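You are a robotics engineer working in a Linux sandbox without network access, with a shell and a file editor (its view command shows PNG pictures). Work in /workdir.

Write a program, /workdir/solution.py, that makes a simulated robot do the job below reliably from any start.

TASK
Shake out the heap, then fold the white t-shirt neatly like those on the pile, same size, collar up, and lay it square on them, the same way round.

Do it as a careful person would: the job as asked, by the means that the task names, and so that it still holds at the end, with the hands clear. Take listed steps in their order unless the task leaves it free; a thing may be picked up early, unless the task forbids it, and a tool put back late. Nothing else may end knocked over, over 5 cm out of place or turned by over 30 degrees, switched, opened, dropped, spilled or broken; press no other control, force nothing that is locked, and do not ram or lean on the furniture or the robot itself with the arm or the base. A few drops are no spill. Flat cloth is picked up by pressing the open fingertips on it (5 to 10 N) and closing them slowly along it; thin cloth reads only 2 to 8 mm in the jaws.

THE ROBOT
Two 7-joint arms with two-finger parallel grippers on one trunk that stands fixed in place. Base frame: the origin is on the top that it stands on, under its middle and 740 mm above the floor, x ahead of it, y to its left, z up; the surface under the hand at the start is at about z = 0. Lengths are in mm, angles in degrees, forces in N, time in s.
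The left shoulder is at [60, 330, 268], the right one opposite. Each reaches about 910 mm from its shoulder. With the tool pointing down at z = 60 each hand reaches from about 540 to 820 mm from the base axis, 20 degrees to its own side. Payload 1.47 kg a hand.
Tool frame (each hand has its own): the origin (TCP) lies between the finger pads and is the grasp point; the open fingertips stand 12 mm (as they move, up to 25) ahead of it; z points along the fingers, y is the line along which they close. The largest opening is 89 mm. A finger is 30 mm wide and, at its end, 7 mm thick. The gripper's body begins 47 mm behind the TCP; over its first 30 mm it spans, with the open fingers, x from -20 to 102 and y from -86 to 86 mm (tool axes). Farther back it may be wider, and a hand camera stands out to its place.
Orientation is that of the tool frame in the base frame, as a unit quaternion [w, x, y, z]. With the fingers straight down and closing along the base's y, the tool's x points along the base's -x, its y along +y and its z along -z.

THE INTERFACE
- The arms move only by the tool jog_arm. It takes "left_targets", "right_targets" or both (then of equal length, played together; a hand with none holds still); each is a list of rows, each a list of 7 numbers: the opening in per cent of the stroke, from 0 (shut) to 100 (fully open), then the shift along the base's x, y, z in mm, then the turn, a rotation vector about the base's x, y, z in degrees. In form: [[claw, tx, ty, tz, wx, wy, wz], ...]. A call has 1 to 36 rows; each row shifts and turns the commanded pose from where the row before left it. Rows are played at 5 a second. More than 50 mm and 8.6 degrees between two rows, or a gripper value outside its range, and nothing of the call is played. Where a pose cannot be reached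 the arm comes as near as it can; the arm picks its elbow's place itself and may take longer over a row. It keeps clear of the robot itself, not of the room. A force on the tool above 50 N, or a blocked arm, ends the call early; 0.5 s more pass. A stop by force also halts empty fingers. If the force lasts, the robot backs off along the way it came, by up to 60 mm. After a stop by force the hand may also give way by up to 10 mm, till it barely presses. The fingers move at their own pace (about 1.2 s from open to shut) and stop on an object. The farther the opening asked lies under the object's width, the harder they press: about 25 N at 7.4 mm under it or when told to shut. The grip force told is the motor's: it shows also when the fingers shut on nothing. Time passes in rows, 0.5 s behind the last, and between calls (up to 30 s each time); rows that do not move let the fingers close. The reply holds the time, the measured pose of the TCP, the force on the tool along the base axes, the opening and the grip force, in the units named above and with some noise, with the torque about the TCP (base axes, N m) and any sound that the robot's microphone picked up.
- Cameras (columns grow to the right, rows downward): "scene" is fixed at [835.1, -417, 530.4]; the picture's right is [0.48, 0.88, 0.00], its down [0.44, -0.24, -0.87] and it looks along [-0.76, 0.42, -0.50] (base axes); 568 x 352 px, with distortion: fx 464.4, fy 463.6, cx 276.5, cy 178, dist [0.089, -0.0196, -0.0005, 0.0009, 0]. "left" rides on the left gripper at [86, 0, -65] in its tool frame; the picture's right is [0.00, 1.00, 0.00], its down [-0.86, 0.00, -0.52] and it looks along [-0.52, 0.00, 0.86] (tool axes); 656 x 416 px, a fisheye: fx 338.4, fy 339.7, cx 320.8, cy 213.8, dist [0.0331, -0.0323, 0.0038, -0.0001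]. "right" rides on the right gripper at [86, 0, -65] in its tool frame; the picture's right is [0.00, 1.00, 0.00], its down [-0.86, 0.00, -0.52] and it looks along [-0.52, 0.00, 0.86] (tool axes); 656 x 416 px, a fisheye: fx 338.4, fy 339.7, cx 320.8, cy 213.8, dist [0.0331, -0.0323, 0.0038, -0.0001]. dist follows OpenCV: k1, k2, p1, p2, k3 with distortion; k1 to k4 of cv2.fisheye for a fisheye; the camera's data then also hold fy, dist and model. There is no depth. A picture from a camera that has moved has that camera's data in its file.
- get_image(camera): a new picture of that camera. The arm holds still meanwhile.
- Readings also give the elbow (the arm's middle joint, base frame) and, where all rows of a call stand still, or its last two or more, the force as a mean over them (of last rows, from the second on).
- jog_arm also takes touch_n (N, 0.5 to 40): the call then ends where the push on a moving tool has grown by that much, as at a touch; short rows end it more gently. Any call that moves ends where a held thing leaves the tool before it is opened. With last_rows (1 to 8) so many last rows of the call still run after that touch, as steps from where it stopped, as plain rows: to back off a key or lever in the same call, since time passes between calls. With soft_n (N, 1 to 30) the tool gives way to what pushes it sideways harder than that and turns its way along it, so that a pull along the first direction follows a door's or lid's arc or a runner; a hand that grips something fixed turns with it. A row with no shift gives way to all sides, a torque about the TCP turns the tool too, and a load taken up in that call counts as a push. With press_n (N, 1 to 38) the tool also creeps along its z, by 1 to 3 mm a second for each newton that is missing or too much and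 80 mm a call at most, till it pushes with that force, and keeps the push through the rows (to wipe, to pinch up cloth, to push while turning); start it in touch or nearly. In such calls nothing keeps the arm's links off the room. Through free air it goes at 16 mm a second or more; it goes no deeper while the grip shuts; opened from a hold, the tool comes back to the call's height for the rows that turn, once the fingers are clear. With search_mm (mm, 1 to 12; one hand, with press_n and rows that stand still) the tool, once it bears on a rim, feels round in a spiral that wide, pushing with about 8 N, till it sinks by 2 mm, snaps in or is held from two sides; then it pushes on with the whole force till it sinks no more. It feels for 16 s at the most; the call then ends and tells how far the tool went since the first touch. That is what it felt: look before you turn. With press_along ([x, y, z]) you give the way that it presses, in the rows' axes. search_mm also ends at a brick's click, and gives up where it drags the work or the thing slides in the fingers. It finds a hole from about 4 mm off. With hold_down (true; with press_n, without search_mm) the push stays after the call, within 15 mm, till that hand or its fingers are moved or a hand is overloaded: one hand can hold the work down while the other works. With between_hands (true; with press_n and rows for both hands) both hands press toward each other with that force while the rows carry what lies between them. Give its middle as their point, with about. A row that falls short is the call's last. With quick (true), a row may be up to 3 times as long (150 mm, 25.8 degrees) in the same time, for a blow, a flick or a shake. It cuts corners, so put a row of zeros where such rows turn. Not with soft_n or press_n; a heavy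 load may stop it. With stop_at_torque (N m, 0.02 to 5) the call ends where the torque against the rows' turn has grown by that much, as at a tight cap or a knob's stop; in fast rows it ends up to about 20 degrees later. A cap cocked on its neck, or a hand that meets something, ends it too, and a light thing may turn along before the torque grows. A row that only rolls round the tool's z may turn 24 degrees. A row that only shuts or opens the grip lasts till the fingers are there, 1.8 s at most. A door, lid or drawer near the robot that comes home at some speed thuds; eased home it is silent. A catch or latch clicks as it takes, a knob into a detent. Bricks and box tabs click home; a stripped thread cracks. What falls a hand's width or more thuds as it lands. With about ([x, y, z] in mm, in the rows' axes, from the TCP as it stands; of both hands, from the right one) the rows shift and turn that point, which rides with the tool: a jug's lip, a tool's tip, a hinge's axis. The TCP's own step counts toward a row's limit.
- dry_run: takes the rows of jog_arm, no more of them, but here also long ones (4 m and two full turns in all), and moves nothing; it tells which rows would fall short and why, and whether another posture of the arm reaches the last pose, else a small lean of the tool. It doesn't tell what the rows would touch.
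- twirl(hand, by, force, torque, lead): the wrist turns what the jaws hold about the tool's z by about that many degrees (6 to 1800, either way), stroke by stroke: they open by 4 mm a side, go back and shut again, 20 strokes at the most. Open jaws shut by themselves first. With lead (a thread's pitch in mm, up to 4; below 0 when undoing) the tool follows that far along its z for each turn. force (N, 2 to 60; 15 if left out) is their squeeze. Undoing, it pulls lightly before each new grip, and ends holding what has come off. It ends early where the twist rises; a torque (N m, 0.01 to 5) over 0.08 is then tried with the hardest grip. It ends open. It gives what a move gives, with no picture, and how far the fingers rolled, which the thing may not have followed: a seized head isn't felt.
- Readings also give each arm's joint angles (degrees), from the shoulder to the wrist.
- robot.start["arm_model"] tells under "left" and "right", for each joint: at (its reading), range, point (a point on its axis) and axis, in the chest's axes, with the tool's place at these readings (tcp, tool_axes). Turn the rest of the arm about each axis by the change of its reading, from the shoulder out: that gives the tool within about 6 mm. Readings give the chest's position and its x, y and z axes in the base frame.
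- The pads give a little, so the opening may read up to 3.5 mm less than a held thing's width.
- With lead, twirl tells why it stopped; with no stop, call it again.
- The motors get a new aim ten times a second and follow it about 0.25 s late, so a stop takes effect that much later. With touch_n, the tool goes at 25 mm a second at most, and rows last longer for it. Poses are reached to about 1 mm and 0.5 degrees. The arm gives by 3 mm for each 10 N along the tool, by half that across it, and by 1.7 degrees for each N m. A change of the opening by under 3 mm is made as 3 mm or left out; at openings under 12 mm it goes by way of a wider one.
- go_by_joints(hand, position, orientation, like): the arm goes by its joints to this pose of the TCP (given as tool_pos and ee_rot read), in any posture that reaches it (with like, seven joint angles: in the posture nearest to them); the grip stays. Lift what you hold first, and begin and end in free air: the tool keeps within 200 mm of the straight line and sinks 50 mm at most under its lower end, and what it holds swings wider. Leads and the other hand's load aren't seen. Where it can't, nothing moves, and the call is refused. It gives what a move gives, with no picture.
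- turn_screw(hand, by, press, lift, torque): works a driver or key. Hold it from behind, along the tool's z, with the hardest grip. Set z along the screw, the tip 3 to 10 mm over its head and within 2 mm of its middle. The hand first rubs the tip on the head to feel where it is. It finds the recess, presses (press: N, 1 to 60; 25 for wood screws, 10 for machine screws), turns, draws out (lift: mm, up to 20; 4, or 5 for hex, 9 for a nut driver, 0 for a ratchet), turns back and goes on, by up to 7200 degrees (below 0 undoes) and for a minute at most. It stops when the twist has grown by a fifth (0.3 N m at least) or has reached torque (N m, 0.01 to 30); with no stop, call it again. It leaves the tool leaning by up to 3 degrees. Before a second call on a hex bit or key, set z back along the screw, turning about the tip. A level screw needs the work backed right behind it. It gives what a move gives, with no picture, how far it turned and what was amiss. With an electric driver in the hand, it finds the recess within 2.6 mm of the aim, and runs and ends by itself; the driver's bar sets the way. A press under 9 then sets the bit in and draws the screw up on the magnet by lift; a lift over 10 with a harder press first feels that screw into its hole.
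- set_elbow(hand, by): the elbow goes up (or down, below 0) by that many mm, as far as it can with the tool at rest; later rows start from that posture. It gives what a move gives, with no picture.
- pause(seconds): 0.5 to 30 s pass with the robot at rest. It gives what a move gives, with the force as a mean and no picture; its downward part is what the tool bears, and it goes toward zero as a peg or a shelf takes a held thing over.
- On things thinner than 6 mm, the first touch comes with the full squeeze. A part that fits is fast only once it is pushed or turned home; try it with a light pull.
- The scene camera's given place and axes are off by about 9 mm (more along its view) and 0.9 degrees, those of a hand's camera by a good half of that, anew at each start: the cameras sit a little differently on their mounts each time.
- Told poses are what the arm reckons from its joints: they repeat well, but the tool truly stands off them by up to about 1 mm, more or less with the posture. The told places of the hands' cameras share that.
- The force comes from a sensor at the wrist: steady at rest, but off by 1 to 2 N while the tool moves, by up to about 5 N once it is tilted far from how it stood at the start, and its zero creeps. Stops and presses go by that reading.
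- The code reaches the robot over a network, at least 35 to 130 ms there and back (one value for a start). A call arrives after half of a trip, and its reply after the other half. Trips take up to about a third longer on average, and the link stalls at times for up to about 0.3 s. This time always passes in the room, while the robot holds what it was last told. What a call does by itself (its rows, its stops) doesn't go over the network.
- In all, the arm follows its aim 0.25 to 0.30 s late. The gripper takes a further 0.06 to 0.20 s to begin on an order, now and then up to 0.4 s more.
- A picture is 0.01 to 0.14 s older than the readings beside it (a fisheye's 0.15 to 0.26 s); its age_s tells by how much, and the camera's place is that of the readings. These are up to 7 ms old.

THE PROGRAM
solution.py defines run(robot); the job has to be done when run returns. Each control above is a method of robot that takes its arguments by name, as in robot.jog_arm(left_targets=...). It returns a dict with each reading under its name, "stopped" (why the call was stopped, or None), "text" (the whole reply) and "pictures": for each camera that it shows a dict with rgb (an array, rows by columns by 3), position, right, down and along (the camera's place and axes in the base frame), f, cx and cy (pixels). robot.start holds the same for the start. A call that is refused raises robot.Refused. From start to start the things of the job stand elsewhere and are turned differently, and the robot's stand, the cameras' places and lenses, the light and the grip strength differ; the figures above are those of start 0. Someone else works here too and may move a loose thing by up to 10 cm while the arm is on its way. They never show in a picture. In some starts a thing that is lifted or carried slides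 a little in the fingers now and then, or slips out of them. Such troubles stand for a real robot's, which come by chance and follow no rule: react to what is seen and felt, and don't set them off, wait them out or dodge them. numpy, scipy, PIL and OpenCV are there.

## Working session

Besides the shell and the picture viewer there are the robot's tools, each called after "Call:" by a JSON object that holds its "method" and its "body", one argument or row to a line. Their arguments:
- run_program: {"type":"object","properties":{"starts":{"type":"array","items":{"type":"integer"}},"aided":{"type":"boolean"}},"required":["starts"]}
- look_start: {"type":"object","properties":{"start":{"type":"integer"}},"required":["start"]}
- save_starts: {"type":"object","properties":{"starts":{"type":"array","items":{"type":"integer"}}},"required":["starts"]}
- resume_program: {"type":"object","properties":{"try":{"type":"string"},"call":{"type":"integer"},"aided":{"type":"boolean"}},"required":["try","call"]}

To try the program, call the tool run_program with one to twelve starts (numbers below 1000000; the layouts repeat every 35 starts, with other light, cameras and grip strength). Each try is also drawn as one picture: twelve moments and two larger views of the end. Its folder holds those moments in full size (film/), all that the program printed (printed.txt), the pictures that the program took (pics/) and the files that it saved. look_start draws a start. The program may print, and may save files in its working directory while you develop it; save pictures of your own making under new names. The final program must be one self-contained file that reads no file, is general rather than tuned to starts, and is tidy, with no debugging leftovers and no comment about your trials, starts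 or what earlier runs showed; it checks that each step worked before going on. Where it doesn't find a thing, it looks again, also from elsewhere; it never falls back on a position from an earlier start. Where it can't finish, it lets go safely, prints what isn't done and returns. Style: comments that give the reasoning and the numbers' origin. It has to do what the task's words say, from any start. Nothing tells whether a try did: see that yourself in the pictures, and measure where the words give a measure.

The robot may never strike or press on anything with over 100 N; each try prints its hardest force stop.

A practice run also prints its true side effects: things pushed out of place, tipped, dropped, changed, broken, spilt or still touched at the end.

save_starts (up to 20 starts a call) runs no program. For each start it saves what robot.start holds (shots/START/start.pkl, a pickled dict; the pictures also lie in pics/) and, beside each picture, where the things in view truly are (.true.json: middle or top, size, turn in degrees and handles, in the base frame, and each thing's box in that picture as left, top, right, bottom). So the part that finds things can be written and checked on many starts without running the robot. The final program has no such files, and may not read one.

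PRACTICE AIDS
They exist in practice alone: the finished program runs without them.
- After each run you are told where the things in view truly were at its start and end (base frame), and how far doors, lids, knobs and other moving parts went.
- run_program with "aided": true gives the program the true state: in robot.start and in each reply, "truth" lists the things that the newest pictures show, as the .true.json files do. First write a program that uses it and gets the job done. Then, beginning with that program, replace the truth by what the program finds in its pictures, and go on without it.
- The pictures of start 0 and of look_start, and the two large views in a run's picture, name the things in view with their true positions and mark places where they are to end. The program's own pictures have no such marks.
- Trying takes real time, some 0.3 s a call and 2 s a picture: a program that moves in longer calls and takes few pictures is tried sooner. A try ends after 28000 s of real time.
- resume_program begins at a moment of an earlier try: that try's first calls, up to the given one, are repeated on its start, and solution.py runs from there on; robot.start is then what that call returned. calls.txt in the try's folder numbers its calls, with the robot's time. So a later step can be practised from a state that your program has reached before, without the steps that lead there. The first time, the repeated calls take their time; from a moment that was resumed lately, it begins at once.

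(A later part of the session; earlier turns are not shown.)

```bash
cd /workdir; cat src/40_model.py; cat src/50_arms.py
```

```text
# ---------------------------------------------------------------- the arms, as a model
# A pose is [x, y, z, yaw, lean_x, lean_y]. At yaw 0 the jaws close along y and the camera
# sits on the -x side; the lean tips the fingers toward +x and +y by so many degrees.
# The hand leans about its fingertips, so x, y, z is the TCP's place only while it is upright.

SHOULDER = {"left": np.array([60.0, 330.0, 268.0]), "right": np.array([60.0, -330.0, 268.0])}
# Link lengths from robot.start["arm_model"]: shoulder to elbow, elbow to wrist, and from
# the wrist along and across the tool to the TCP. The wrist's roll axis stands 12.7 degrees
# off the line from the elbow.
UPPER_ARM, FOREARM, TOOL_ALONG, TOOL_ACROSS, FOREARM_KINK = 297.7, 351.2, 247.0, 76.0, 12.7
TIPS = 22.0                     # from the TCP to where the fingertips hold cloth
WRIST_RANGE = (148.0, 636.0)    # from the shoulder; the joints end at about 130 and 649
ROLL_RANGE = 160.0              # the last joint ends at 175
MAST_RADIUS = 40.0              # the post between the arms; its foot is 22 mm wider all round
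# Balls that cover an arm. Those of the two long links are given along the link and toward
# the outside of the elbow's bend, those of the hand in the tool's axes; the last is the radius.
UPPER_BALLS = np.array([[100, 18, 62], [205, 37, 52], [UPPER_ARM, 0, 62]])
FOREARM_BALLS = np.array([[70, 55, 50], [165, 42, 48], [260, 20, 48], [FOREARM, 0, 54]])
HAND_BALLS = np.array([[0, 0, -247, 50], [0, 0, -190, 46], [0, 0, -140, 46],    # flange, force sensor
                       [0, 36, -85, 42], [0, -36, -85, 42], [90, 0, -78, 36],   # body, camera
                       [0, 18, -5, 24], [0, -18, -5, 24]], float)               # half-open fingers
BALL_RADII = np.concatenate([balls[:, -1] for balls in (UPPER_BALLS, FOREARM_BALLS, HAND_BALLS)])
ARM_BALLS = len(UPPER_BALLS) + len(FOREARM_BALLS)
# How far apart the balls of the two arms must stay; the robot keeps wider of an upper arm.
BALLS_APART = np.add.outer(*[BALL_RADII + 30 * (np.arange(len(BALL_RADII)) < 2)] * 2)


def rotation(pose):
    pose = np.asarray(pose, float)
    zero = np.zeros_like(pose[..., 0])
    lean = Rotation.from_rotvec(np.stack([pose[..., 5], -pose[..., 4], zero], -1), degrees=True)
    yaw = Rotation.from_rotvec(np.stack([zero, zero, pose[..., 3]], -1), degrees=True)
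    return lean * yaw * Rotation.from_quat([0, 1, 0, 0])


def tcp_at(poses):
    return poses[..., :3] - TIPS * (rotation(poses).apply([0, 0, 1]) + [0, 0, 1])


def heading(hand, point):
    return angle_of(np.asarray(point)[..., :2] - SHOULDER[hand][:2])


def pose_of(hand, place, turned):
    """The inverse of `rotation`, for a TCP at this place."""
    tool = turned.apply([0, 0, 1])
    lean = unit(tool[:2]) * np.degrees(np.arccos(np.clip(-tool[2], -1, 1)))
    yaw = -angle_of((rotation([0, 0, 0, 0, *lean]).inv() * turned).apply([1, 0, 0]))
    middle = heading(hand, place - TOOL_ALONG * tool) + 180
    return np.array([*(place + TIPS * (tool + [0, 0, 1])), middle + wrap(yaw - middle), *lean])


def turn_between(first, second, axis):
    return np.degrees(np.arctan2(np.sum(np.cross(first, second) * axis, 1), np.sum(first * second, 1)))


def elbow_up(hand, poses):
    """Elbow and wrist for each pose when the elbow is at its highest, and the reach to spare."""
    camera_side, _, tool = rotation(poses).as_matrix().transpose(2, 0, 1)
    flange = tcp_at(poses) - TOOL_ALONG * tool - SHOULDER[hand]
    out = unit(flange * [1, 1, 0])
    side = np.cross(out, [0, 0, 1])
    across = unit(np.cross(side, tool))
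    for _ in range(2):          # the wrist's offset turns with the forearm, so go round twice
        wrist = flange - TOOL_ACROSS * across
        span, along = norm(wrist), unit(wrist)
        foot = np.clip((span ** 2 + UPPER_ARM ** 2 - FOREARM ** 2) / (2 * span), -UPPER_ARM, UPPER_ARM)
        rise = np.sqrt(UPPER_ARM ** 2 - foot ** 2)
        elbow = foot[:, None] * along + rise[:, None] * unit(np.cross(side, along))
        forearm = unit(wrist - elbow)
        roll_axis = forearm - np.tan(np.radians(FOREARM_KINK)) * np.cross(side, forearm)
        across = unit(unit(roll_axis - np.sum(roll_axis * tool, 1)[:, None] * tool) + 0.5 * across)
    roll = poses[:, 3] - 180 - angle_of(out)
    roll += wrap(turn_between(camera_side, across, tool) - roll)
    # The joints spin where the wrist is straight, or right over the shoulder.
    spare = np.minimum.reduce([span - WRIST_RANGE[0], WRIST_RANGE[1] - span, 3 * (ROLL_RANGE - np.abs(roll)),
                               3 * (turn_between(tool, roll_axis, side) - 12), np.sum(wrist * out, 1) - 80])
    return elbow + SHOULDER[hand], wrist + SHOULDER[hand], spare


def arm_balls(hand, poses, elbow, wrist):
    upper, fore = unit(elbow - SHOULDER[hand]), unit(wrist - elbow)
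    hinge = unit(np.cross(upper, fore))
    return np.concatenate([
        SHOULDER[hand] + UPPER_BALLS[:, :2] @ np.stack([upper, np.cross(upper, hinge)], 1),
        elbow[:, None] + FOREARM_BALLS[:, :2] @ np.stack([fore, np.cross(fore, hinge)], 1),
        tcp_at(poses)[:, None] + HAND_BALLS[:, :3] @ rotation(poses).inv().as_matrix()], 1)


def room_for(hand, poses, room, posture=None):
    """For each pose, the least gap (mm) of one arm to its own limits, the robot's fixed parts
    and the room; and its balls. The posture is (elbows, wrists, reach to spare)."""
    shape, poses = poses.shape[:-1], poses.reshape(-1, 6)
    elbow, wrist, spare = posture or elbow_up(hand, poses)
    balls = arm_balls(hand, poses, elbow, wrist)
    flat, height = balls[..., :2], balls[..., 2]
    gaps = [norm(flat) - MAST_RADIUS - np.interp(height, [80, 130], [22, 0]),
            room.gap(flat, height), room.over_pile(flat, height)]
    # The columns that carry the arms, with the margins that the robot itself keeps from them.
    own = np.hypot(norm(flat - SHOULDER[hand][:2]), np.maximum(height - SHOULDER[hand][2], 0)) - 68
    own[:, :ARM_BALLS] = np.inf         # the arm grows out of this one
    other = np.hypot(norm(flat - SHOULDER[OTHER[hand]][:2]), np.maximum(height - 380, 0))
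    gaps += [own, other - np.interp(height, [100, 220], [68, 108])]
    gap = (np.minimum.reduce(gaps) - BALL_RADII).min(1)
    over_table = (height - BALL_RADII)[:, :-2].min(1)
    gap = np.minimum.reduce([gap, spare + 7, over_table])
    return gap.reshape(shape), balls.reshape(*shape, len(BALL_RADII), 3)


def between(left, right):
    """The gap between two arms, given as their balls."""
    squares = ((left ** 2).sum(-1)[..., None] + (right ** 2).sum(-1)[..., None, :]
               - 2 * left @ np.swapaxes(right, -1, -2))
    return (np.sqrt(np.maximum(squares, 0)) - BALLS_APART).min((-2, -1))


def clearance(tracks, room, postures=None):
    """The least gap at each row of the hands' tracks; a track of one pose is a hand at rest."""
    gaps, balls = zip(*(room_for(hand, tracks[hand], room, postures and postures[hand]) for hand in HANDS))
    return np.minimum.reduce([between(*balls)] + [gap for gap in gaps if len(gap) > 1])


def eased(hand, poses, room):
    """The poses, leaning toward or away from the shoulder as little as gives the arm room."""
    eased_poses = np.array(poses, float)
    poses = eased_poses.reshape(-1, 6)
    tight = room_for(hand, poses, room)[0] < 20
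    if tight.any():
        extra = np.arange(-54, 85, 6.0)
        tried = np.repeat(poses[tight, None], len(extra), 1)
        tried[..., 4:] += extra[:, None] * way(heading(hand, tried))
        worth = np.minimum(room_for(hand, tried, room)[0], 20) - 0.3 * np.abs(extra)
        poses[tight] = tried[np.arange(len(tried)), worth.argmax(1)]
    return eased_poses


def yaws_for(hand, point, closing):
    """The hand's yaws that close the jaws along this direction."""
    middle = heading(hand, point) + 180
    off = wrap(closing - 90 - middle, 180)
    return [middle + k for k in (off, off - np.copysign(180, off)) if abs(k) < ROLL_RANGE]


def tracks_through(start, stops, step=46.0):
    """Rows for both hands from their start poses through the stops ({hand: pose} each)."""
    now = {hand: np.array(start[hand], float) for hand in HANDS}
    tracks = {hand: [now[hand]] for hand in HANDS}
    moved = {hand for stop in stops for hand in stop}
    for stop in stops:
        change = {hand: np.asarray(stop.get(hand, now[hand]), float) - now[hand] for hand in moved}
        # a row may shift by 50 mm and turn by 8.6 degrees, a quick one by three times that
        count = max(max(norm(d[:3]) / step, norm(d[3:]) / (7.5 if step < 50 else 24)) for d in change.values())
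        count = max(1, int(np.ceil(count)))
        for hand, d in change.items():
            tracks[hand] += [now[hand] + d * k / count for k in range(1, count + 1)]
            now[hand] = now[hand] + d
    return {hand: np.array(track) for hand, track in tracks.items()}


class Chain:
    """An arm's seven joints. It follows rows with the least motion of the joints, whereby its
    elbow strays from the highest place, which the plans assume."""

    def __init__(self, hand, model):
        self.hand, chest = hand, SHOULDER[hand] * [0, 0, 1]
        self.at, self.limits = np.array(model["at"], float), np.array(model["range"], float)
        self.points, self.axes = model["point"] + chest, unit(np.array(model["axis"], float))
        self.tcp, self.tool = model["tcp"] + chest, np.transpose(model["tool_axes"])

    def placed(self, angles):
        """The joints' points and axes, the TCP and the tool's axes at these joint angles."""
        turn, shift, points, axes = np.eye(3), np.zeros(3), [], []
        for point, axis, angle in zip(self.points, self.axes, np.radians(angles - self.at)):
            points.append(turn @ point + shift)
            axes.append(turn @ axis)
            turn = turn @ cv2.Rodrigues(axis * angle)[0]
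            shift = points[-1] - turn @ point
        return np.array(points), np.array(axes), turn @ self.tcp + shift, turn @ self.tool

    def toward(self, angles, pose, rounds=3, used=np.ones((7, 1))):
        """The nearest joint angles that reach a pose (Gauss-Newton; a radian counts as 200 mm)."""
        place, goal = tcp_at(pose), rotation(pose).as_matrix()
        for _ in range(rounds):
            points, axes, tcp, tool = self.placed(angles)
            error = np.append(place - tcp, 200 * cv2.Rodrigues(goal @ tool.T)[0])
            effect = used * np.hstack([np.cross(axes, tcp - points), 200 * axes])
            change = np.degrees(effect @ np.linalg.solve(effect.T @ effect + 100 * np.eye(6), error))
            angles = angles + change * 20 / max(20, np.abs(change).max())
        return angles

    def posture(self, series):
        """The elbows, wrists and room to the joints' ends for a series of joint angles.

        A third joint at 35 degrees counts as no room left, since from there on it strays fast."""
        points = np.array([self.placed(angles)[0] for angles in series])
        to_end = np.minimum(series - self.limits[:, 0], self.limits[:, 1] - series).min(1)
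        return points[:, 3], points[:, 5], np.minimum(3 * (to_end - 4), np.maximum(35 - np.abs(series[:, 2]), -10))

    def follow(self, angles, track):
        """The postures along a track of rows."""
        return self.posture(np.array(list(accumulate(track, self.toward, initial=angles))[1:]))

    def sweep(self, begin, end):
        """The poses and postures on the way from one set of joint angles to another."""
        series = np.linspace(begin, end, 3 + int(np.abs((end - begin)[:6]).max() / 7 + abs(end[6] - begin[6]) / 30))
        poses = [pose_of(self.hand, tcp, Rotation.from_matrix(tool)) for *_, tcp, tool in map(self.placed, series)]
        return np.array(poses), self.posture(series)

    def angles_for(self, pose, third=0.0):
        """The joint angles for a pose, given the third; with none, the elbow is at its highest."""
        out, mirror = heading(self.hand, pose), np.sign(SHOULDER[self.hand][1])
        guess = np.array([-mirror * out, -20, third, 110, 0, 70, mirror * (pose[3] - 180 - out)])
        return self.toward(guess, pose, 15, 1 - np.eye(7)[:, [2]])


# ---------------------------------------------------------------- moving
VIEW = {"left": np.array([340.0, 190, 630, 180, 28, 0]), "right": np.array([340.0, -190, 630, 180, 28, 0])}
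STILL = [0.0] * 6
STROKE = 89.0       # mm between the open fingers
FREE_AIR = 55.0     # a TCP this high has its fingertips over spread cloth


class Arms:
    """Plays planned poses as rows and keeps the newest readings."""

    def __init__(self, robot):
        self.robot, self.reading, self.room = robot, dict(robot.start), None
        self.claw = {hand: 100.0 for hand in HANDS}
        self.chains = {hand: Chain(hand, robot.start["arm_model"][hand]) for hand in HANDS}

    def call(self, control, **arguments):
        reply = getattr(self.robot, control)(**arguments)
        self.reading.update(reply)
        return reply

    def pose(self, hand):
        return pose_of(hand, np.array(self.reading[hand + "_tool_pos"], float),
                       Rotation.from_quat(np.roll(self.reading[hand + "_ee_rot"], -1)))

    def poses(self):
        return {hand: self.pose(hand) for hand in HANDS}

    def angles(self, hand):
        return np.array(self.reading[hand + "_joint angles"], float)

    def force(self, hand):
        return np.array(self.reading[hand + "_contact_force"], float)

    def width(self, hand):
        return self.reading[hand + "_width"]

    def holds(self, hand, least=1.0):
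        """Pinched cloth reads 2 to 8 mm, a bunch of it a little more."""
        return self.claw[hand] == 0 and least < self.width(hand) < 20

    def picture(self, hand):
        return self.call("get_image", camera=hand)["pictures"][hand]

    def jog(self, steps, **options):
        """Plays {hand: rows without the claw}."""
        for first in range(0, len(next(iter(steps.values()))), 36):
            targets = {hand + "_targets": [[float(k) for k in (self.claw[hand], *row)]
                                           for row in rows[first:first + 36]]
                       for hand, rows in steps.items()}
            reply = self.call("jog_arm", **targets, **options)
            if "left the tool" in (reply["stopped"] or ""):
                raise Slipped("the shirt slipped out of a hand")
            if reply["stopped"] or "out of reach" in reply["text"]:
                raise Trouble(f"a move ended early ({reply['stopped'] or 'out of reach'})")

    def set_claws(self, hands, claw, **options):
        self.claw.update({hand: claw for hand in hands})
        self.jog({hand: [STILL] for hand in hands}, **options)

    def move(self, stops, step=46.0):
        """Goes through the stops by rows, halting to reset the elbows before they stray into anything.

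        That takes free air, so the way back up from a low end is looked at as well."""
        moving, start, least, quick = list(stops[-1]), self.poses(), 0, step > 50
        rows = len(tracks_through(start, stops, step)[moving[0]]) - 1
        back_up = {hand: eased(hand, [*pose[:2], max(pose[2], HOVER), *pose[3:]], self.room)
                   for hand, pose in stops[-1].items()}
        tracks = tracks_through(start, [*stops, back_up], step)
        while rows:
            wanted = np.minimum(clearance(tracks, self.room), 15) - 10
            if least:
                self.reset_elbows(tracks, wanted)
            gaps = clearance(tracks, self.room, self.postures(tracks))
            tight = np.flatnonzero(gaps < wanted)
            halts = [k for k in range(least, 1 if quick else rows)
                     if all(tracks[hand][k, 2] > FREE_AIR for hand in moving)]
            count = max((k for k in halts if k < tight[0]), default=halts[0]) if halts and len(tight) else rows
            rows, least = rows - count, 2
            if gaps[:count + 1].min() < min(gaps[0], 0) - 20:
                raise Trouble("an arm would touch something")
            steps = {}
            for hand in moving:
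                track, tracks[hand] = tracks[hand][:count + 1], tracks[hand][count:]
                steps[hand] = [[*(tcp_at(b) - tcp_at(a)), *(rotation(b) * rotation(a).inv()).as_rotvec(degrees=True)]
                               for a, b in zip(track, track[1:])]
            self.jog(steps, quick=quick)

    def postures(self, tracks):
        return {hand: self.chains[hand].follow(self.angles(hand), tracks[hand]) for hand in HANDS}

    def reset_elbows(self, tracks, wanted):
        """Swings the elbows to where the coming rows, most of all the next ones, get the wanted gaps."""
        def lack(postures):
            return np.maximum(wanted - clearance(tracks, self.room, postures), 0) @ 0.85 ** np.arange(len(wanted))

        for hand in HANDS:
            chain, pose, postures = self.chains[hand], self.pose(hand), self.postures(tracks)
            lacks = {}
            for third in (0, -12, 12, -24, 24):
                angles = chain.angles_for(pose, third)
                swing, posture = chain.sweep(self.angles(hand), angles)
                lacks[third] = (lack({**postures, hand: chain.follow(angles, tracks[hand])})
                                - 2 * min(room_for(hand, swing, self.room, posture)[0].min(), 0))
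            if pose[2] > FREE_AIR and min(lacks.values()) < 0.7 * lack(postures):
                with suppress(self.robot.Refused):
                    self.go_by_joints(hand, pose, min(lacks, key=lacks.get))

    def go_by_joints(self, hand, pose, third=0.0):
        reply = self.call("go_by_joints", hand=hand, position=tcp_at(pose).tolist(),
                          orientation=np.roll(rotation(pose).as_quat(), 1).tolist(),
                          like=self.chains[hand].angles_for(pose, third).tolist())
        if reply["stopped"]:
            raise Trouble(f"a move ended early ({reply['stopped']})")

    def travel(self, goal):
        """Takes the hands through free air to {hand: pose}, where their elbows are on top."""
        refused = []
        for attempt in range(6):
            moves = route(self.chains, {hand: self.angles(hand) for hand in HANDS}, self.poses(), goal,
                          self.room, refused)
            try:
                for hand, pose in moves or []:
                    self.go_by_joints(hand, pose)
                if moves is not None:
                    return
            except self.robot.Refused:
                refused.append(np.append(self.pose(hand), pose))
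            if moves is None or attempt % 2:
                self.back_off()
            if moves is None and attempt == 2:
                self.unwind()
        raise Trouble("no clear way for the arms")

    def unwind(self):
        """go_by_joints may end in another posture than was asked for, from which `route` finds
        no way. Such an arm is left to seek its own way to a rest."""
        for hand, pose in self.poses().items():
            if np.abs(self.angles(hand) - self.chains[hand].angles_for(pose)).max() > 20:
                with suppress(self.robot.Refused):
                    self.go_by_joints(hand, rests(hand, self.room)[0])

    def back_off(self):
        """Shifts each hand a little, level or upward, to where its arm has the most room."""
        shifts = np.array([[*(80 * way(a)), rise, 0, 0, 0] for a in range(0, 360, 30) for rise in (0, 60)])
        for hand in HANDS:
            poses = self.poses()
            ends = poses[hand] + shifts
            gaps = [clearance({**{other: pose[None] for other, pose in poses.items()},
                               hand: np.linspace(poses[hand], end, 4)}, self.room) for end in ends]
            best = np.argmax([gap[1:].min() + gap[-1] for gap in gaps])
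            if gaps[best][0] < min(gaps[best][-1], 60):
                with suppress(Trouble):
                    self.move([{hand: ends[best]}])

    def rise(self, hands):
        """Takes those of the hands that are low straight up, clear of the cloth."""
        low = {hand: pose for hand, pose in self.poses().items() if hand in hands and pose[2] < HOVER + 20}
        if low:
            self.move([{hand: eased(hand, [*pose[:2], max(pose[2] + 60, HOVER), *pose[3:]], self.room)
                        for hand, pose in low.items()}])

    def take_view_posture(self):
        """The arms start with the last joint at its end; this puts it in mid range."""
        for order in (HANDS, HANDS[::-1]):
            with suppress(self.robot.Refused):
                for hand in order:
                    self.go_by_joints(hand, VIEW[hand])
                return
        raise GiveUp("the arms cannot be raised for a look at the table")
```

```bash
cd /workdir; cat src/30_room.py; cat dev/t5.py; cat dev/logp.py; cat dev/tidy.py; nproc
```

```text
# ---------------------------------------------------------------- the table and what stands on it
PILE_TOP = 40.0     # the height of two folded shirts


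def table_outline(shots):
    """The table is the even, colourless ground; wall and floor are both warmer in tint."""
    found = np.zeros_like(MIDDLE)
    for shot in shots:
        table = MIDDLE
        for _ in range(2):      # the second pass takes the table's colour from all of it
            view = Map(shot, 0, table)
            even = np.abs(cv2.GaussianBlur(view.warmth, (0, 0), 2)) < 0.085
            parts = patches(opened(view.seen & even & (np.abs(view.light) < 0.3), 14))
            if not parts:
                raise Trouble("the table is not to be seen")
            table = max(parts, key=lambda part: (part & MIDDLE).sum())
        found |= table
    return cv2.approxPolyDP(hull(GRID[found]).astype(np.float32), 8, True)[:, 0].astype(float)


class Pile:
    """The top shirt of the pile: its frame lies at its middle, with v toward the collar."""

    def __init__(self, frame, width, length, ink, light):
        self.frame, self.width, self.length, self.ink, self.light = frame, width, length, ink, light
        self.hand = min(HANDS, key=lambda hand: norm(frame.origin - SHOULDER[hand][:2]))

    def corners(self, margin=0.0):
        return self.frame.at(np.array([-1, 1, 1, -1]) * (self.width / 2 + margin),
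                             np.array([-1, -1, 1, 1]) * (self.length / 2 + margin))


def print_dots(shot, near):
    """Middles of the dots of the pile's print, which is expected about `near`."""
    colour, seen = shot.from_above(PILE_TOP)
    area = norm(GRID - near) < 85
    if seen[area].mean() < 0.6:
        return np.zeros((0, 2))
    blueness = colour[..., 2] - colour[..., 0]
    blueness -= np.median(blueness[area & seen])
    dots = []
    for dot in patches((blueness > 0.22) & area & seen, 30):
        wider = ndi.binary_dilation(dot, iterations=2)
        if (area & seen)[wider].all():          # a dot that is cut off has no true middle
            weight = np.maximum(blueness - 0.1, 0) * wider
            dots.append(np.tensordot(weight, GRID, 2) / weight.sum())
    return np.reshape(dots, (-1, 2))


def find_pile(view, table):
    """An evenly grey rectangle with a blue print; the print lies toward the folded end."""
    inked = ndi.binary_dilation(view.blue, iterations=3)
    for dot in patches(view.blue & table, 200):
        if dot.sum() * CELL ** 2 > 2500:        # that is the basket
            continue
        around = (norm(GRID - GRID[dot].mean(0)) < 60) & view.seen & ~inked
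        if around.sum() < 1000:
            continue
        low, level, high = np.percentile(view.light[around], [20, 50, 80])
        if level < 0.12 or high - low > 0.15:   # bare table, or the folds of the heap
            continue
        cloth = view.seen & (view.light > level / 2) & (view.light < level + 0.2)
        cloth = ndi.binary_closing(cloth | (inked & (norm(GRID - GRID[dot].mean(0)) < 70)), iterations=3)
        for top in patches(opened(ndi.binary_fill_holes(cloth), 14), 30000):
            _, sides, turn = cv2.minAreaRect(outline(top).astype(np.float32))
            if not (top & dot).any() or top.sum() * CELL ** 2 < 0.85 * sides[0] * sides[1]:
                continue
            middle, ink = GRID[top].mean(0), GRID[top & view.blue].mean(0)
            to_collar = angle_of(middle - ink)
            frame, width, length = squared(top, Frame(middle, to_collar + wrap(turn - to_collar, 90)))
            if max(width, length) < 330:
                return Pile(frame, width, length, ink, level)
    return None


def pile_under(view, white, pile):
    """The pile's frame where the white shirt covers most of it: the nearest to the known one
    that takes in all the grey that shows, and nothing of the table."""
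    near = view.seen & (depth_in(white) < -6) & (norm(GRID - pile.frame.origin) < 300)
    grey = GRID[opened(near & (np.abs(view.light - pile.light) < 0.09) & (view.warmth < 0.12), 6)]
    bare = GRID[opened(near & (np.abs(view.light) < pile.light / 3), 6)]

    def moved(values):
        return Frame(pile.frame.origin + values[:2], pile.frame.angle + values[2])

    def misfit(values):
        out = [np.maximum(np.abs(u) - pile.width / 2, np.abs(v) - pile.length / 2)
               for u, v in map(moved(values).of, (grey, bare))]
        return np.concatenate([np.maximum(out[0] - 3, 0), np.maximum(-out[1] - 3, 0), values * [1, 1, 3]])

    # Shadows and the pile's sides blur its edge by up to 12 mm; only a wide strip beyond that counts.
    say('  under', int((misfit(np.zeros(3)) > 9).sum() * CELL ** 2))
    if (misfit(np.zeros(3)) > 9).sum() * CELL ** 2 < 1200:
        return pile.frame
    return moved(least_squares(misfit, np.zeros(3), loss="soft_l1", f_scale=5).x)


def extent(mask, frame, stations, across=True):
    """Where the mask begins and ends, along u at these v (or along v at these u)."""
    run = np.arange(-600, 600.0)
    grid = (run[None], np.asarray(stations, float)[:, None])
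    inside = sample(mask, frame.at(*(grid if across else grid[::-1]))) > 0.5
    met = np.where(inside.any(1), 0, np.nan)
    return met + run[inside.argmax(1)], met + run[::-1][inside[:, ::-1].argmax(1)]


def squared(mask, frame, reach=70):
    """Centres a frame on a roughly rectangular mask and turns it to its long sides."""
    stations = np.arange(-reach, reach + 1, 5.0)
    for _ in range(2):
        middle = np.mean(extent(mask, frame, stations), 0)
        met = np.isfinite(middle)
        slope, shift = np.polyfit(stations[met], middle[met], 1)
        start, end = (np.nanmedian(k) for k in extent(mask, frame, stations, across=False))
        frame = Frame(frame.at(shift, (start + end) / 2), frame.angle + np.degrees(np.arctan(slope)))
    left, right = extent(mask, frame, stations)
    return frame, np.nanmedian(right - left), end - start


def camera_mount(sightings):
    """Fits a hand camera's true place to its sightings of the print's dots, [(shot, dots)].

    The told place is off by some 5 mm and 0.5 degrees, which makes 12 mm on the table. With
    the true one, the dots come out at the same points from wherever they are seen. Gives None
    if they don't, as when the pile was moved meanwhile."""
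    first = sightings[0][1]
    start = np.column_stack([first, np.full(len(first), PILE_TOP)])
    rays = []
    for shot, dots in sightings:
        shifted = dots - dots.mean(0) + first.mean(0)
        matched = dots[norm(first[:, None] - shifted).argmin(1)]
        rays.append(unit((np.column_stack([matched, start[:, 2]]) - shot.place) @ shot.axes.T))

    def misfit(values):
        mount, rise, shifts = values[:6], values[6], values[7:].reshape(-1, 2)
        points = start + np.column_stack([shifts, np.full(len(start), rise)])
        errors = [mount / [4, 4, 9, 0.5, 0.5, 0.5], [rise / 10]]
        for (shot, _), ray in zip(sightings, rays):
            place, axes = shot.camera(mount)
            errors.append((unit((points - place) @ axes.T) - ray).ravel() / 0.002)  # 0.7 pixels
        return np.concatenate(errors)

    fit = least_squares(misfit, np.zeros(7 + first.size))
    FITS.append(fit)
    return fit.x[:6] if np.abs(fit.fun[7:]).max() < 4 else None


FITS = []


class Room:
    """The table, the walls at its edges, the basket and the pile."""

    def __init__(self, shots):
        corners = table_outline(shots)
        self.table = painted(corners)
        self.on_table = depth_in(self.table)
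        views = [Map(shot, 0, self.table) for shot in shots]
        self.walls = [wall for a, b in zip(corners, np.roll(corners, -1, 0))
                      for wall in self.wall_at(a, b, corners.mean(0), views)]
        # Nothing is known of the room behind the table, so that is shunned like a wall.
        self.walls.append((way(180), max(-corners[:, 0].min(), 115)))       # 115: the robot's own feet
        # The basket's rim is displaced outward in these maps, so its patch covers all of it.
        basket = np.zeros_like(self.table)
        for view in views:
            for patch in patches(opened(view.blue & (self.on_table > -40), 10), 5000):
                basket |= painted(hull(GRID[patch]))
        self.off_basket = -depth_in(basket) if basket.any() else np.full(basket.shape, 999.0)
        self.off_pile = np.full(basket.shape, 999.0)
        self.pile = self.off_tall = self.free = self.airy = self.workable = None
        self.places = self.stations = self.landings = None      # see Job.plan_ahead
        self.shunned = []       # poses at which a move or a pinch has failed

    @staticmethod
    def wall_at(a, b, middle, views):
        """A wall at a long edge of the table shows as a light, slightly warm strip beyond it.

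        The floor is much warmer (0.38 and up), and what lies below the table is darker."""
        outward = way(angle_of(b - a) + 90)
        outward *= np.sign((a - middle) @ outward)
        if norm(b - a) < 250 or max(SHOULDER[hand][:2] @ outward for hand in HANDS) > a @ outward - 160:
            return []           # the arms could not work with a wall that near
        beyond = np.linspace(a, b, 40)[:, None] + np.arange(20, 90, 10)[:, None] * outward
        seen, warmth, light = np.array([[sample(layer, beyond) for layer in (view.seen, view.warmth, view.light)]
                                        for view in views]).swapaxes(0, 1)
        shown = (seen > 0.5) & (warmth > 0.1)       # not so where the arms or the basket hide the edge
        if shown.any(0).mean() < 0.35 or np.median(warmth[shown]) > 0.34 or np.median(light[shown]) < -0.08:
            return []
        return [(outward, a @ outward - 10)]        # switches stand out from it

    def set_pile(self, pile):
        """Notes the pile, and with it how much room there is (mm) at each point of the table."""
        self.pile = pile
        self.off_pile = -depth_in(painted(pile.corners(8)))
        reach = [norm(GRID - SHOULDER[hand][:2]) for hand in HANDS]
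        self.off_tall = np.minimum.reduce([reach[0] - 65, reach[1] - 65, norm(GRID) - MAST_RADIUS,
                                           self.gap(GRID, 0 * reach[0])])
        # Where cloth may lie: a little of it may reach past an open edge.
        self.free = np.minimum.reduce([self.on_table + 45, self.off_pile, self.off_tall])
        # Where it may hang: over the table, in case it slips out.
        self.airy = np.minimum(self.on_table + 30, self.off_tall)
        # Where it can be pinched: an upright hand needs 70 mm round it, 100 mm next to a
        # shoulder, and reaches 715 mm.
        nearer = np.minimum(*reach)
        self.workable = np.minimum.reduce([self.on_table - 5, self.off_pile - 15, self.off_tall - 70,
                                           nearer - 165, 715 - nearer, GRID[..., 0] - 60])

    def gap(self, flat, height):
        """Distance of points from the walls and the basket (100 mm high)."""
        basket = np.hypot(np.maximum(sample(self.off_basket, flat), 0), np.maximum(height - 100, 0))
        return np.minimum.reduce([basket] + [offset - flat @ outward for outward, offset in self.walls])

    def over_pile(self, flat, height):
        return np.hypot(np.maximum(sample(self.off_pile, flat), 0), np.maximum(height - PILE_TOP, 0))
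# whole job offline with an idealised shirt: tests the planners
import sys,time,traceback; sys.path.insert(0,'dev')
from fake import *
from rooms import room_key as room_of
verbose='-v' in sys.argv
if not verbose: S.say=lambda *a:0
class FC(S.Cloth):
    def __init__(s,poly,room,ink):
        s.room=room; s.mask=S.painted(poly); s.points,s.edge=S.GRID[s.mask],S.outline(s.mask); s.middle=s.points.mean(0); s.depth=S.depth_in(s.mask); s.ink=np.zeros((300*ink,2)); s.hidden=[]
        s.view=types.SimpleNamespace(height=6,shot=types.SimpleNamespace(place=np.array([380,0,720.])))
S.Folded.roughness=lambda s:0
def sym(h): h=np.array(h,float); return np.vstack([h,h[::-1]*[-1,1]])
def trial(s,seed):
    rng=np.random.default_rng(seed); r=Fake((glob.glob(f'runs/015_start{s}')+glob.glob(f'runs/03[67]_start{s}'))[0]); j=S.Job(r); j.room=j.arms.room=r.room=ROOM; pass
    j.surveyed=True; j.eye=min(S.HANDS,key=lambda h:S.norm(ROOM.pile.frame.origin-S.SHOULDER[h][:2])); st={}; log=[]; ROOM.shunned=[]
    c=np.array(r.L[0]['truth']['white']['centre'][:2]); a=np.arange(0,360,40)+rng.uniform(0,40); st['poly']=c+S.way(a)*rng.uniform(70,115,len(a))[:,None]; st['k']=0; st['face']=rng.random()<.5
    j.note_pile=lambda *a:0; j.square_up=lambda:(j.look_at_pile(),[])[1]; j.shot=lambda h:0
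    def look(height=6): j.view([300,0]); return FC(st['poly'],ROOM,st['face'] and st['k']>=3 or st.get('f',0)>2)
    j.look=look; lay=j.lay; to=j.handle
    def lay2(plan,F,opening=50):
        lay(plan,F); hang=plan.stops[2]['left' if 'left' in plan.start else 'right'][2]-60; G=S.Frame(F.at(0,22*(hang>400 and len(plan.start)==2))+rng.normal(0,6,2),F.angle+180+rng.normal(0,2)); m=rng.choice([-1,1])
        if len(plan.start)==1: P=np.array([[0,-10],[60,120],[70,400],[0,520],[-80,350],[-60,100]]); st['k']=1; log.append('D')
        elif hang==370 and st['k']==1: P=np.array([[270,-5],[m*90+30,300],[m*90-30,300],[-270,-5]]); st['k']=2; log.append('X')
        elif hang==370: P=sym([[240,0],[230,40],[176,70],[170,340]]); st['k']=3; log.append('S'); st['body']=F.angle
        else:
            pair=[S.Spot(plan.start[h][:2],0) for h in S.HANDS]; side=np.sign(F.of(plan.stops[-1]['left'][:2])[0]); st['face']^=bool(side!=S.same_face_side(pair,st['body'])); st['body']=G.angle
            SH=S.SHIRT.copy(); SH[[2,3,8,9],0]*=np.repeat(rng.uniform(.85,1.13,2),2); st['SH']=SH; P=SH if hang>400 else sym([[176,0],[176,260],[150,330]]); log.append(f"{'H' if hang>400 else 'h'}{F.angle:.0f}"); st['G']=G; st['f']=0
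        st['poly']=G.at(*P.T); return F
    PK=sym([[99,-120],[99,112],[55,122],[40,120]]); N=lambda F,d=8,a=3:S.Frame(F.origin+rng.normal(0,d,2),F.angle+rng.normal(0,a))
    cf=j.carry_folded
    def to2(plan,opening,*a):
        (cf if isinstance(opening,S.Folded) else to)(plan,opening,*a); st['f']+=1; k=st['f']; log.append(('fffRCCCCCC'[k-1])+'%d'%plan.worth+'s'*bool(plan.swing)); P=st['SH'].copy(); P[:,0]=np.clip(P[:,0],-96 if k>1 else -300,96)
        st['poly']=st['G'].at(*P.T); st['ink']=None
        if k>2:
            end,prev=(np.mean([p[:2] for p in plan.stops[i].values()],0) for i in (-1,-3)); d=S.angle_of(end-prev)
            F=N(S.Frame(st['G'].at(0,365),st['G'].angle) if k==3 else S.Frame(end-95*S.way(d),d+180) if k==4 else S.Frame(end-60*S.way(d),d))
            st['poly']=F.at(*PK.T); st['ink']=F.at(0,-55) if k>3 else None
    def look2(height=6):
        c=look(height); c.ink=np.zeros((0,2)) if st.get('f',0) else c.ink
        if st.get('ink') is not None: c.ink=np.tile(st['ink'],(300,1))
        return c
    j.look=look2; j.arms.force=lambda h:np.array([0,0,7.])
    j.lay=lay2; j.handle=j.carry_folded=to2; t=time.time()
    try: j.attempt(); log.append('OK')
    except (S.Trouble,S.GiveUp) as e: log.append(repr(e)+'@'+'<'.join([f.name for f in traceback.extract_tb(e.__traceback__)][::-1][:5]))
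    print(s,seed,' '.join(log),f'| sim {r.t:.0f} cpu {time.time()-t:.0f} seats {r.seats} trips {r.trips} worst {r.worst:.0f}',flush=True)
PL={}
for a in sys.argv[1:]:
    if a=='-v': continue
    s,*seeds=map(int,a.split(':')); ROOM=room_of(s)
    for seed in seeds or (0,1): trial(s,seed)


# ---- development only: log of calls with truth
import time as _time, pickle as _pickle
_T0 = _time.time(); _LOG = open('log.txt', 'w'); TRUTH = {}; _N = [0]; _SAVED = []
def _i(v): return str([round(float(x)) for x in np.nan_to_num(np.ravel(v), posinf=9999, neginf=-9999)]).replace(' ', '')
def say(*a): print(*[_i(x) if isinstance(x, np.ndarray) else (round(x, 2) if isinstance(x, float) else x) for x in a], file=_LOG, flush=True)
def _truth(r):
    for t in r.get('truth', []): TRUTH[t['name'].split()[-2] if 'shirt' in t['name'] else t['name']] = t
_call = Arms.call
def _logged(self, control, **k):
    import inspect
    if not _N[0]: _truth(self.robot.start)
    who = [f.function for f in inspect.stack()[1:7] if f.function not in ('jog', 'move', 'call', 'set_claws', 'picture', 'run', '<module>')][:2]
    try: r = _call(self, control, **k)
    except Exception as e:
        say('REFUSED', control, who, str(e)[:300]); raise
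    _N[0] += 1; _truth(r); R = self.reading
    if control == 'get_image':
        W = TRUTH.get('white')
        say(f"{_N[0]} t={R['time']:.0f} pic {k['camera']}", *(['own', _i(W['own_corners'][0]), _i(W['own_corners'][1]), _i(W['own_corners'][2]), _i(W['own_corners'][3]), 'neck', _i(W['neck']), 'top', W['top_z']] if W and 'own_corners' in W else []))
        _SAVED.append(dict(n=_N[0], cam=k['camera'], truth=dict(TRUTH), poses=self.poses()))
        _pickle.dump(_SAVED, open('looks.pkl', 'wb'))
    else:
        say(f"{_N[0]} [{_time.time()-_T0:.0f}] t={R['time']:.0f} {'<'.join(who)}", *[f"{h[0].upper()}{_i(self.pose(h))} w{R[h+'_width']} F{_i(R[h+'_contact_force'])} e{norm(elbow_up(h,self.pose(h)[None])[0][0]-R[h+'_elbow']):.0f}" for h in HANDS], r['stopped'] or '', *[l[:80] for l in r['text'].split('\n') if 'out of reach' in l])
    return r
Arms.call = _logged

_shot = Job.shot
def _shot2(self, hand):
    s = _shot(self, hand); _SAVED[-1]['mount'] = self.mount[hand].copy(); _pickle.dump(_SAVED, open('looks.pkl', 'wb')); return s
Job.shot = _shot2

_survey = Job.survey
def _survey2(self):
    _survey(self); R = self.room; P = R.pile; G = TRUTH.get('grey')
    _pickle.dump(dict(eye=self.eye, mount=self.mount[self.eye].tolist(), table=np.packbits(R.table).tobytes(), basket=np.packbits(R.off_basket < 0).tobytes(), walls=[(o.tolist(), float(d)) for o, d in R.walls],
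        pile=(P.frame.origin.tolist(), P.frame.angle, float(P.width), float(P.length), P.ink.tolist(), float(P.light))), open('room.pkl', 'wb'))
    say('surveyed', P.frame.origin, P.frame.angle, float(P.width), float(P.length), *(['err', P.frame.origin - G['centre'][:2], float(wrap(P.frame.angle - G['yaw'] - 90))] if G else []), 'walls', [(round(float(angle_of(o))), round(d)) for o, d in R.walls])
Job.survey = _survey2
import glob,re,ast,sys,collections
s=''.join(open(f).read() for f in sorted(glob.glob('/workdir/src/*.py')))
s=s.replace('\n\nFITS = []\n','').replace('    FITS.append(fit)\n','')
s='\n'.join(l for l in s.split('\n') if not l.strip().startswith('say('))
assert 'say(' not in s and 'FITS' not in s and 'traceback' not in s
t=ast.parse(s)
loads=collections.Counter([n.id for n in ast.walk(t) if isinstance(n,ast.Name) and isinstance(n.ctx,ast.Load)]+[n.attr for n in ast.walk(t) if isinstance(n,ast.Attribute) and isinstance(n.ctx,ast.Load)])
for n in ast.walk(t):
    names=[]
    if isinstance(n,(ast.FunctionDef,ast.ClassDef)): names=[n.name]
    if isinstance(n,(ast.Import,ast.ImportFrom)): names=[a.asname or a.name for a in n.names]
    if isinstance(n,ast.Name) and isinstance(n.ctx,ast.Store): names=[n.id]
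    if isinstance(n,ast.Attribute) and isinstance(n.ctx,ast.Store): names=[n.attr]
    for k in names:
        if not loads[k] and k not in('_','run','__init__'): print('unused',k,n.lineno)
    if isinstance(n,ast.FunctionDef):
        L={m.id for m in ast.walk(n) if isinstance(m,ast.Name) and isinstance(m.ctx,ast.Load)}
        St={m.id for m in ast.walk(n) if isinstance(m,ast.Name) and isinstance(m.ctx,ast.Store)}|{a.arg for a in n.args.args}
        for k in St-L-{'_','self'}: print('unused local',k,'in',n.name)
import builtins
defined={n.id for n in ast.walk(t) if isinstance(n,ast.Name) and isinstance(n.ctx,ast.Store)}|{n.name for n in ast.walk(t) if isinstance(n,(ast.FunctionDef,ast.ClassDef,ast.ExceptHandler))}|{a.arg for a in ast.walk(t) if isinstance(a,ast.arg)}|{a.asname or a.name for n in ast.walk(t) if isinstance(n,(ast.Import,ast.ImportFrom)) for a in n.names}|set(dir(builtins))
print('undefined',{n.id for n in ast.walk(t) if isinstance(n,ast.Name)}-defined)
print('lines',s.count('\n'),'longest',sorted(map(len,s.split('\n')))[-8:], 'over120',sum(len(l)>120 for l in s.split('\n')))
open(sys.argv[1],'w').write(s)
2
```

```bash
cd /workdir; cat src/35_cloth.py
```

```text
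# ---------------------------------------------------------------- the white shirt
# One half of the spread shirt, u across it and v from the hem toward the collar, as measured
# in pictures: hem corner, armpit, the two ends of the cuff, shoulder, neck.
HALF_SHIRT = np.array([[176, 0], [176, 280], [215, 295], [215, 385], [150, 437], [55, 478]], float)
SHIRT = np.vstack([HALF_SHIRT, HALF_SHIRT[::-1] * [-1, 1]])
HALF_BODY, SHIRT_LENGTH = 176.0, 478.0


class Cloth:
    """The white shirt's outline, as it lies on the table."""

    def __init__(self, view, room, stacked=False):
        self.view, self.room = view, room
        # The pile's top is seen beyond its foot; there, only what is whiter than it counts.
        pile = room.pile.corners(8)
        on_pile = painted(hull([*pile, *self.projected(pile, PILE_TOP, view.height)]))
        on_pile |= stacked
        allowed = view.seen & (room.on_table > -30) & (room.off_tall > 0)
        lit = allowed & (view.light > 0.22) & (view.warmth < 0.25)
        white = opened(lit & ((view.light > room.pile.light + 0.14) | ~on_pile), 3)
        blue = view.blue & allowed & (stacked | ~on_pile)
        parts = patches(ndi.binary_closing(white | blue, iterations=3), 6000)
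        if not parts:
            raise Trouble("the white shirt is not to be seen")
        if stacked:
            # Its shaded rim is as dark as the grey shirt, which shows as wider strips. That rim is
            # 4 mm wide at the fold, and wider toward the open end, where lower layers show.
            beyond = -depth_in(parts[0])
            lit &= ~opened(lit & ~painted(hull(GRID[white & (beyond < 50)])), 6)
            lit &= (beyond < 4) | (room.pile.frame.of(GRID)[1] > -60)
            parts = patches(opened(lit | parts[0], 3))
        self.mask = ndi.binary_fill_holes(parts[0])
        self.points, self.edge = GRID[self.mask], outline(self.mask)
        self.middle, self.depth = self.points.mean(0), depth_in(self.mask)
        self.ink = GRID[blue & (self.depth > 2)]
        self.hidden = GRID[(self.depth < 0) & (self.depth > -6) & ~view.seen]      # where it may go on unseen

    def projected(self, points, height, onto):
        """Where the camera's rays through points at one height meet another height."""
        camera = self.view.shot.place
        return camera[:2] + (points - camera[:2]) * (camera[2] - onto) / (camera[2] - height)

    def outward(self, point):
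        """The direction in which the outline points at one of its points."""
        return angle_of(point - self.points[norm(self.points - point) < 55].mean(0))

    def farthest(self, direction):
        """The outline's outermost point in a direction; of a blunt end, its middle."""
        reach = self.edge @ way(direction)
        close = self.edge[(reach > reach.max() - 4) & (norm(self.edge - self.edge[reach.argmax()]) < 50)]
        return self.edge[norm(self.edge - close.mean(0)).argmin()]

    def tips(self):
        """The parts that stick out, the most pointed and farthest out first."""
        found = []
        for point in (self.farthest(direction) for direction in range(0, 360, 15)):
            filled = (norm(self.points - point) < 55).sum() * CELL ** 2 / (np.pi * 55 ** 2)
            # On the side turned from the camera, a heap's top is seen beyond its foot.
            averted = max(0, (point - self.view.shot.place[:2]) @ way(self.outward(point)))
            found.append((norm(point - self.middle) - 200 * filled - 0.1 * averted, point))
        tips = []
        for _, point in sorted(found, key=lambda item: -item[0]):
            if all(norm(point - other) > 45 for other in tips):
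                tips.append(point)
        return tips

    def sleeve(self, laid):
        """The tip most likely to be a sleeve, of those that trail behind a laying's line: it is
        narrow, and the outline has a bay (the armpit) within 90 to 160 mm of it."""
        bay = sample(depth_in(painted(hull(self.edge))), self.edge)
        nearness = np.interp(norm(self.edge[:, None] - self.edge), [90, 160], [1, 0])
        filled = sample(ndi.gaussian_filter(self.mask * 1.0, 26 / CELL), self.edge)
        behind = laid.of(self.edge)[1].max() - laid.of(self.edge)[1]
        likeness = (np.minimum(bay, 40) * nearness).max(1) - bay - 60 * filled + 0.03 * behind
        return self.edge[np.argmax(likeness - 1000 * (behind < 110))]

    def spot(self, tip, inset=14.0):
        """Where and along which direction to pinch a tip."""
        direction = self.outward(tip)
        point, ground = tip - inset * way(direction), 0.0
        raised_point = self.projected(point, self.view.height, PILE_TOP + 10)
        if sample(self.room.off_pile, raised_point) < 0:
            point, ground = raised_point, PILE_TOP + 10
        return Spot(point, direction, ground, (0, -30, 30, 90))

    def spots_on_pile(self):
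        """Lying on the pile, the shirt is taken from above; fingers at its edge would push the pile."""
        pile = self.room.pile.frame
        return [Spot(point, pile.angle + 90, PILE_TOP + 20, (0, -30, 30, 90)) for point in pile.at([0, 0], [60, 0])
                if sample(self.depth, self.projected(point, PILE_TOP + 20, self.view.height)) > 35]

    def side(self, frame, side, stations):
        """How far the outline lies to one side (1 or -1) of a frame's v axis, at these v."""
        return side * extent(self.mask, frame, stations)[(side + 1) // 2]

    def ends(self, frame, stations):
        """The v at which the outline begins and ends, at these u."""
        return extent(self.mask, frame, stations, across=False)

    def along_sides(self, shirt, sides, last):
        """The frame, turned and shifted to the mean line of these sides from the hem up to
        v = `last`; and how far they stray from that line, as rows of u."""
        stations = np.arange(25, last, 15.0)
        for _ in range(3):
            edges = np.array([side * self.side(shirt, side, stations) for side in sides])
            met = np.isfinite(edges).all(0)
            if met.sum() < 8:
                raise Trouble("the shirt is not where it was left")
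            slope, shift = np.polyfit(stations[met], edges.mean(0)[met], 1)
            start = np.nanmedian(self.ends(shirt, shift - 100 * np.mean(sides) + np.arange(-60, 61, 10))[0])
            shirt = Frame(shirt.at(shift + slope * start, start), shirt.angle + np.degrees(np.arctan(slope)))
        return shirt, edges

    def neck(self, shirt):
        """The point midway between the collar's tips, which stand out from the shoulders."""
        u, v = shirt.of(self.edge)
        tips = [np.argmax(np.where(np.abs(side * u - 55) < 42, v + 0.2 * side * u, -np.inf)) for side in (1, -1)]
        return self.edge[tips].mean(0)

    def longer(self, shirt):
        """By how much the neck lies farther from the hem than a spread shirt has it."""
        return shirt.of(self.neck(shirt))[1] - SHIRT_LENGTH

    def lies_flat(self, shirt):
        """Whether hem, sides, shoulders and neck lie where a spread shirt has them; sleeves may
        lie as they like, since they are folded in."""
        longer = self.longer(shirt)
        half = np.vstack([np.linspace(*pair, 8) for pair in (
            ([10, 0], [160, 0]), ([HALF_BODY, 15], [HALF_BODY, 255]), ([110, 454 + longer], [55, 478 + longer]))])
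        off = np.abs(sample(self.depth, shirt.at(half[:, 0] * [[1], [-1]], half[:, 1])))
        # A shoulder that is tucked under would make the folded shirt thick and wide there.
        shoulders = sample(self.depth, shirt.at([140, -140], 441 + longer))
        say('   flat?', float(np.percentile(off, 90)), float(off.max()), float(longer), shoulders)
        return np.percentile(off, 90) < 13 and off.max() < 20 and shoulders.min() > -19 and -10 < longer < 22

    def hem_spots(self, shirt):
        """The hem's corners, to be pinched across the hem, just inside both edges."""
        spots = []
        for side in (1, -1):
            near = self.edge[norm(self.edge - shirt.at(side * HALF_BODY, 0)) < 90]
            u, v = shirt.of(near[np.argmax(near @ (side * shirt.side - shirt.along))])
            u = side * (np.fmin(self.side(shirt, side, [v + 25])[0], abs(u) + 10) - 17)
            spots.append(Spot(shirt.at(u, np.fmax(self.ends(shirt, [u - 8 * side])[0][0], v - 10) + 1), shirt.angle))
        return spots


def find_hem(cloth, laid):
    """The end of the cloth that looks most like the hem: a straight edge and two square sides.

    Gives its frame (origin at the hem's middle, v into the shirt) and the share of those
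    three edges that the outline follows. After a laying, it lies across that laying's frame."""
    across, up = np.linspace(-0.9, 0.9, 21), np.arange(15, 211, 15.0)

    def edges(half):
        return np.concatenate([across * half, 0 * up + half, 0 * up - half]), np.concatenate([0 * across, up, up])

    def misfit(values):
        return sample(cloth.depth, Frame(values[:2], values[2]).at(*edges(values[3])))

    guesses = []
    shifts = np.stack(np.meshgrid(np.arange(-96, 97, 12.0), np.arange(-6, 80, 12.0)), -1).reshape(-1, 2)
    for angle in (a for a in range(0, 360, 5) if not laid or abs(wrap(a - laid.angle, 180)) < 36):
        frame = Frame(cloth.middle, angle)
        origins = frame.at(shifts[:, 0], frame.of(cloth.edge)[1].min() + shifts[:, 1])
        off = sample(cloth.depth, origins[:, None] + Frame([0, 0], angle).at(*edges(HALF_BODY - 5)))
        cost = np.minimum(np.abs(off), 30).mean(1)
        guesses.append((cost.min(), angle, origins[cost.argmin()]))
    found = []
    for _, angle, origin in sorted(guesses, key=lambda guess: guess[0]):
        if len(found) < 4 and all(abs(wrap(angle - other.angle)) > 40 for other, _ in found):
            # Soft pleats make the body narrower, by up to 30 mm; it is never much wider.
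            fit = least_squares(misfit, [*origin, angle, HALF_BODY - 5], loss="cauchy", f_scale=6,
                                bounds=([-np.inf] * 3 + [HALF_BODY - 15], [np.inf] * 3 + [HALF_BODY + 4])).x
            found.append((Frame(fit[:2], fit[2]), np.mean(np.exp(-(misfit(fit) / 14) ** 2))))
    return max(found, key=lambda hem: hem[1])


class Folded:
    """The measures of the folded shirt, whose collar is expected to point about along `angle`.

    Its frame lies at its middle, with v toward the collar."""

    def __init__(self, cloth, angle):
        angle += wrap(cv2.minAreaRect(cloth.edge.astype(np.float32))[2] - angle, 90)
        self.cloth = cloth
        self.frame, self.width, self.length = squared(cloth.mask, Frame(cloth.middle, angle))
        self.ends = cloth.ends(self.frame, np.array([1, -1]) * (self.width / 2 - 30))[1]
        if np.isnan(self.ends).any():
            raise Trouble("the shirt has lost its shape")
        self.reach = self.length / 2 + self.frame.of(cloth.edge)[1].max()
        say('  folded', self.frame.origin, self.frame.angle, self.width, self.length, 'ends', self.ends, 'ink', len(cloth.ink), np.array(self.frame.of(cloth.ink.mean(0))) if len(cloth.ink) else '', 'widths', np.diff(extent(cloth.mask, self.frame, np.arange(-100, 101, 25)), axis=0))

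    def find_holds(self, deeper):
        """Where the fingers go at the open end's corners: from beyond the outline to well within
        both shoulders and hem. The shoulders end 128 mm from the print's middle. The hem may lie
        hidden; by way of the fold, it ends 312 mm from there."""
        ink, outer = self.frame.of(self.cloth.ink.mean(0))[1], self.ends + 9
        middle = np.minimum(np.minimum(outer - 29, (outer + ink + 128 - 30) / 2), 312 - ink - self.length - 14) - deeper
        self.gape = np.clip(2 * (outer - middle).max(), 58, 82)
        self.holds = middle - self.gape / 2

    def roughness(self):
        """How much the shading varies over 2 cm, away from edges, collar and print. It is under
        0.03 where the cloth is smooth and over 0.05 where it has folds."""
        view = self.cloth.view
        plain = (self.cloth.depth > 14) & (self.frame.of(GRID)[1] < self.length / 2 - 80) & (depth_in(view.blue) < -10)
        fine, coarse = (ndi.gaussian_filter(view.light * plain, blur / CELL)[plain]
                        / ndi.gaussian_filter(plain * 1.0, blur / CELL)[plain] for blur in (4, 20))
        return np.std(fine - coarse)

    def edges(self, frame):
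        """How far it reaches in a frame, to the left, the right, the collar and the fold: with a third
        of each edge, so that the neck's dip does not count, and with its outermost points."""
        stations = np.linspace(-1, 1, 41)
        right, left = extent(self.cloth.mask, frame, stations * (self.length / 2 - 12))
        fold, collar = self.cloth.ends(frame, stations * (self.width / 2 - 12))
        u, v = frame.of(self.cloth.edge)
        return (np.nanpercentile([left, -right, collar, -fold], 67, axis=1),
                np.array([u.max(), -u.min(), v.max(), -v.min()]))

    def faults(self, pile, slack=0):
        """What keeps it from being folded neatly, like the pile's shirts.

        Sizes may differ by 25 mm, of which 5 are kept for errors; they count from the middle
        between the pile's median edges and its bulges. Parts may stick out by 15 mm."""
        cloth = self.cloth
        if len(cloth.ink) * CELL ** 2 < 800:        # the whole print shows as 1200 to 2000 mm²
            raise Trouble("the front of the shirt is not on top")
        edges, outermost = self.edges(self.frame)
        (width, length), box = edges.reshape(2, 2).sum(1), outermost.reshape(2, 2).sum(1)
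        say('  p67', float(width), float(length), 'box', box, 'out', outermost - edges, 'fill', len(cloth.points) * CELL ** 2 / box.prod(), 'rough', 1000 * self.roughness())
        checks = {"its width is off": abs(width - pile.width - 6) < 20 + slack and box[0] < pile.width + 32 + slack,
                  "its length is off": abs(length - pile.length - 9) < 20 + slack,
                  "something sticks out": (outermost - edges).max() < 15 + slack,
                  "it is not square": len(cloth.points) * CELL ** 2 > 0.82 * box.prod(),
                  "it is not smooth": self.roughness() < 0.042,
                  "its front is not in the middle": abs(self.frame.of(cloth.ink.mean(0))[0]) < 25}
        return [fault for fault, fine in checks.items() if not fine]

    def lies_square(self, pile, slack):
        """Whether its edges lie at the pile's: within 25 mm, of which 4 are kept for errors and 1.2
        for each degree that it is turned. The pile's shirts bulge beyond their median edges,
        by some 5 mm at the sides, 8 at the fold and 13 at the collar's tips."""
        off = self.edges(pile.frame) - np.repeat([pile.width, pile.length], 2) / 2 - [[4, 4, 6, 7], [7, 7, 13, 9]]
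        left, right = self.cloth.ends(pile.frame, [70, -70])[0]
        turns = [wrap(self.frame.angle - pile.frame.angle), angle_of([140, right - left])]      # of sides and fold
        say('  off', off, 'turn', turns[0], np.array(pile.frame.of(self.frame.origin)), float(turns[1]))
        return np.abs(off).max() + 1.2 * np.abs(turns).max() < 21 + slack
```

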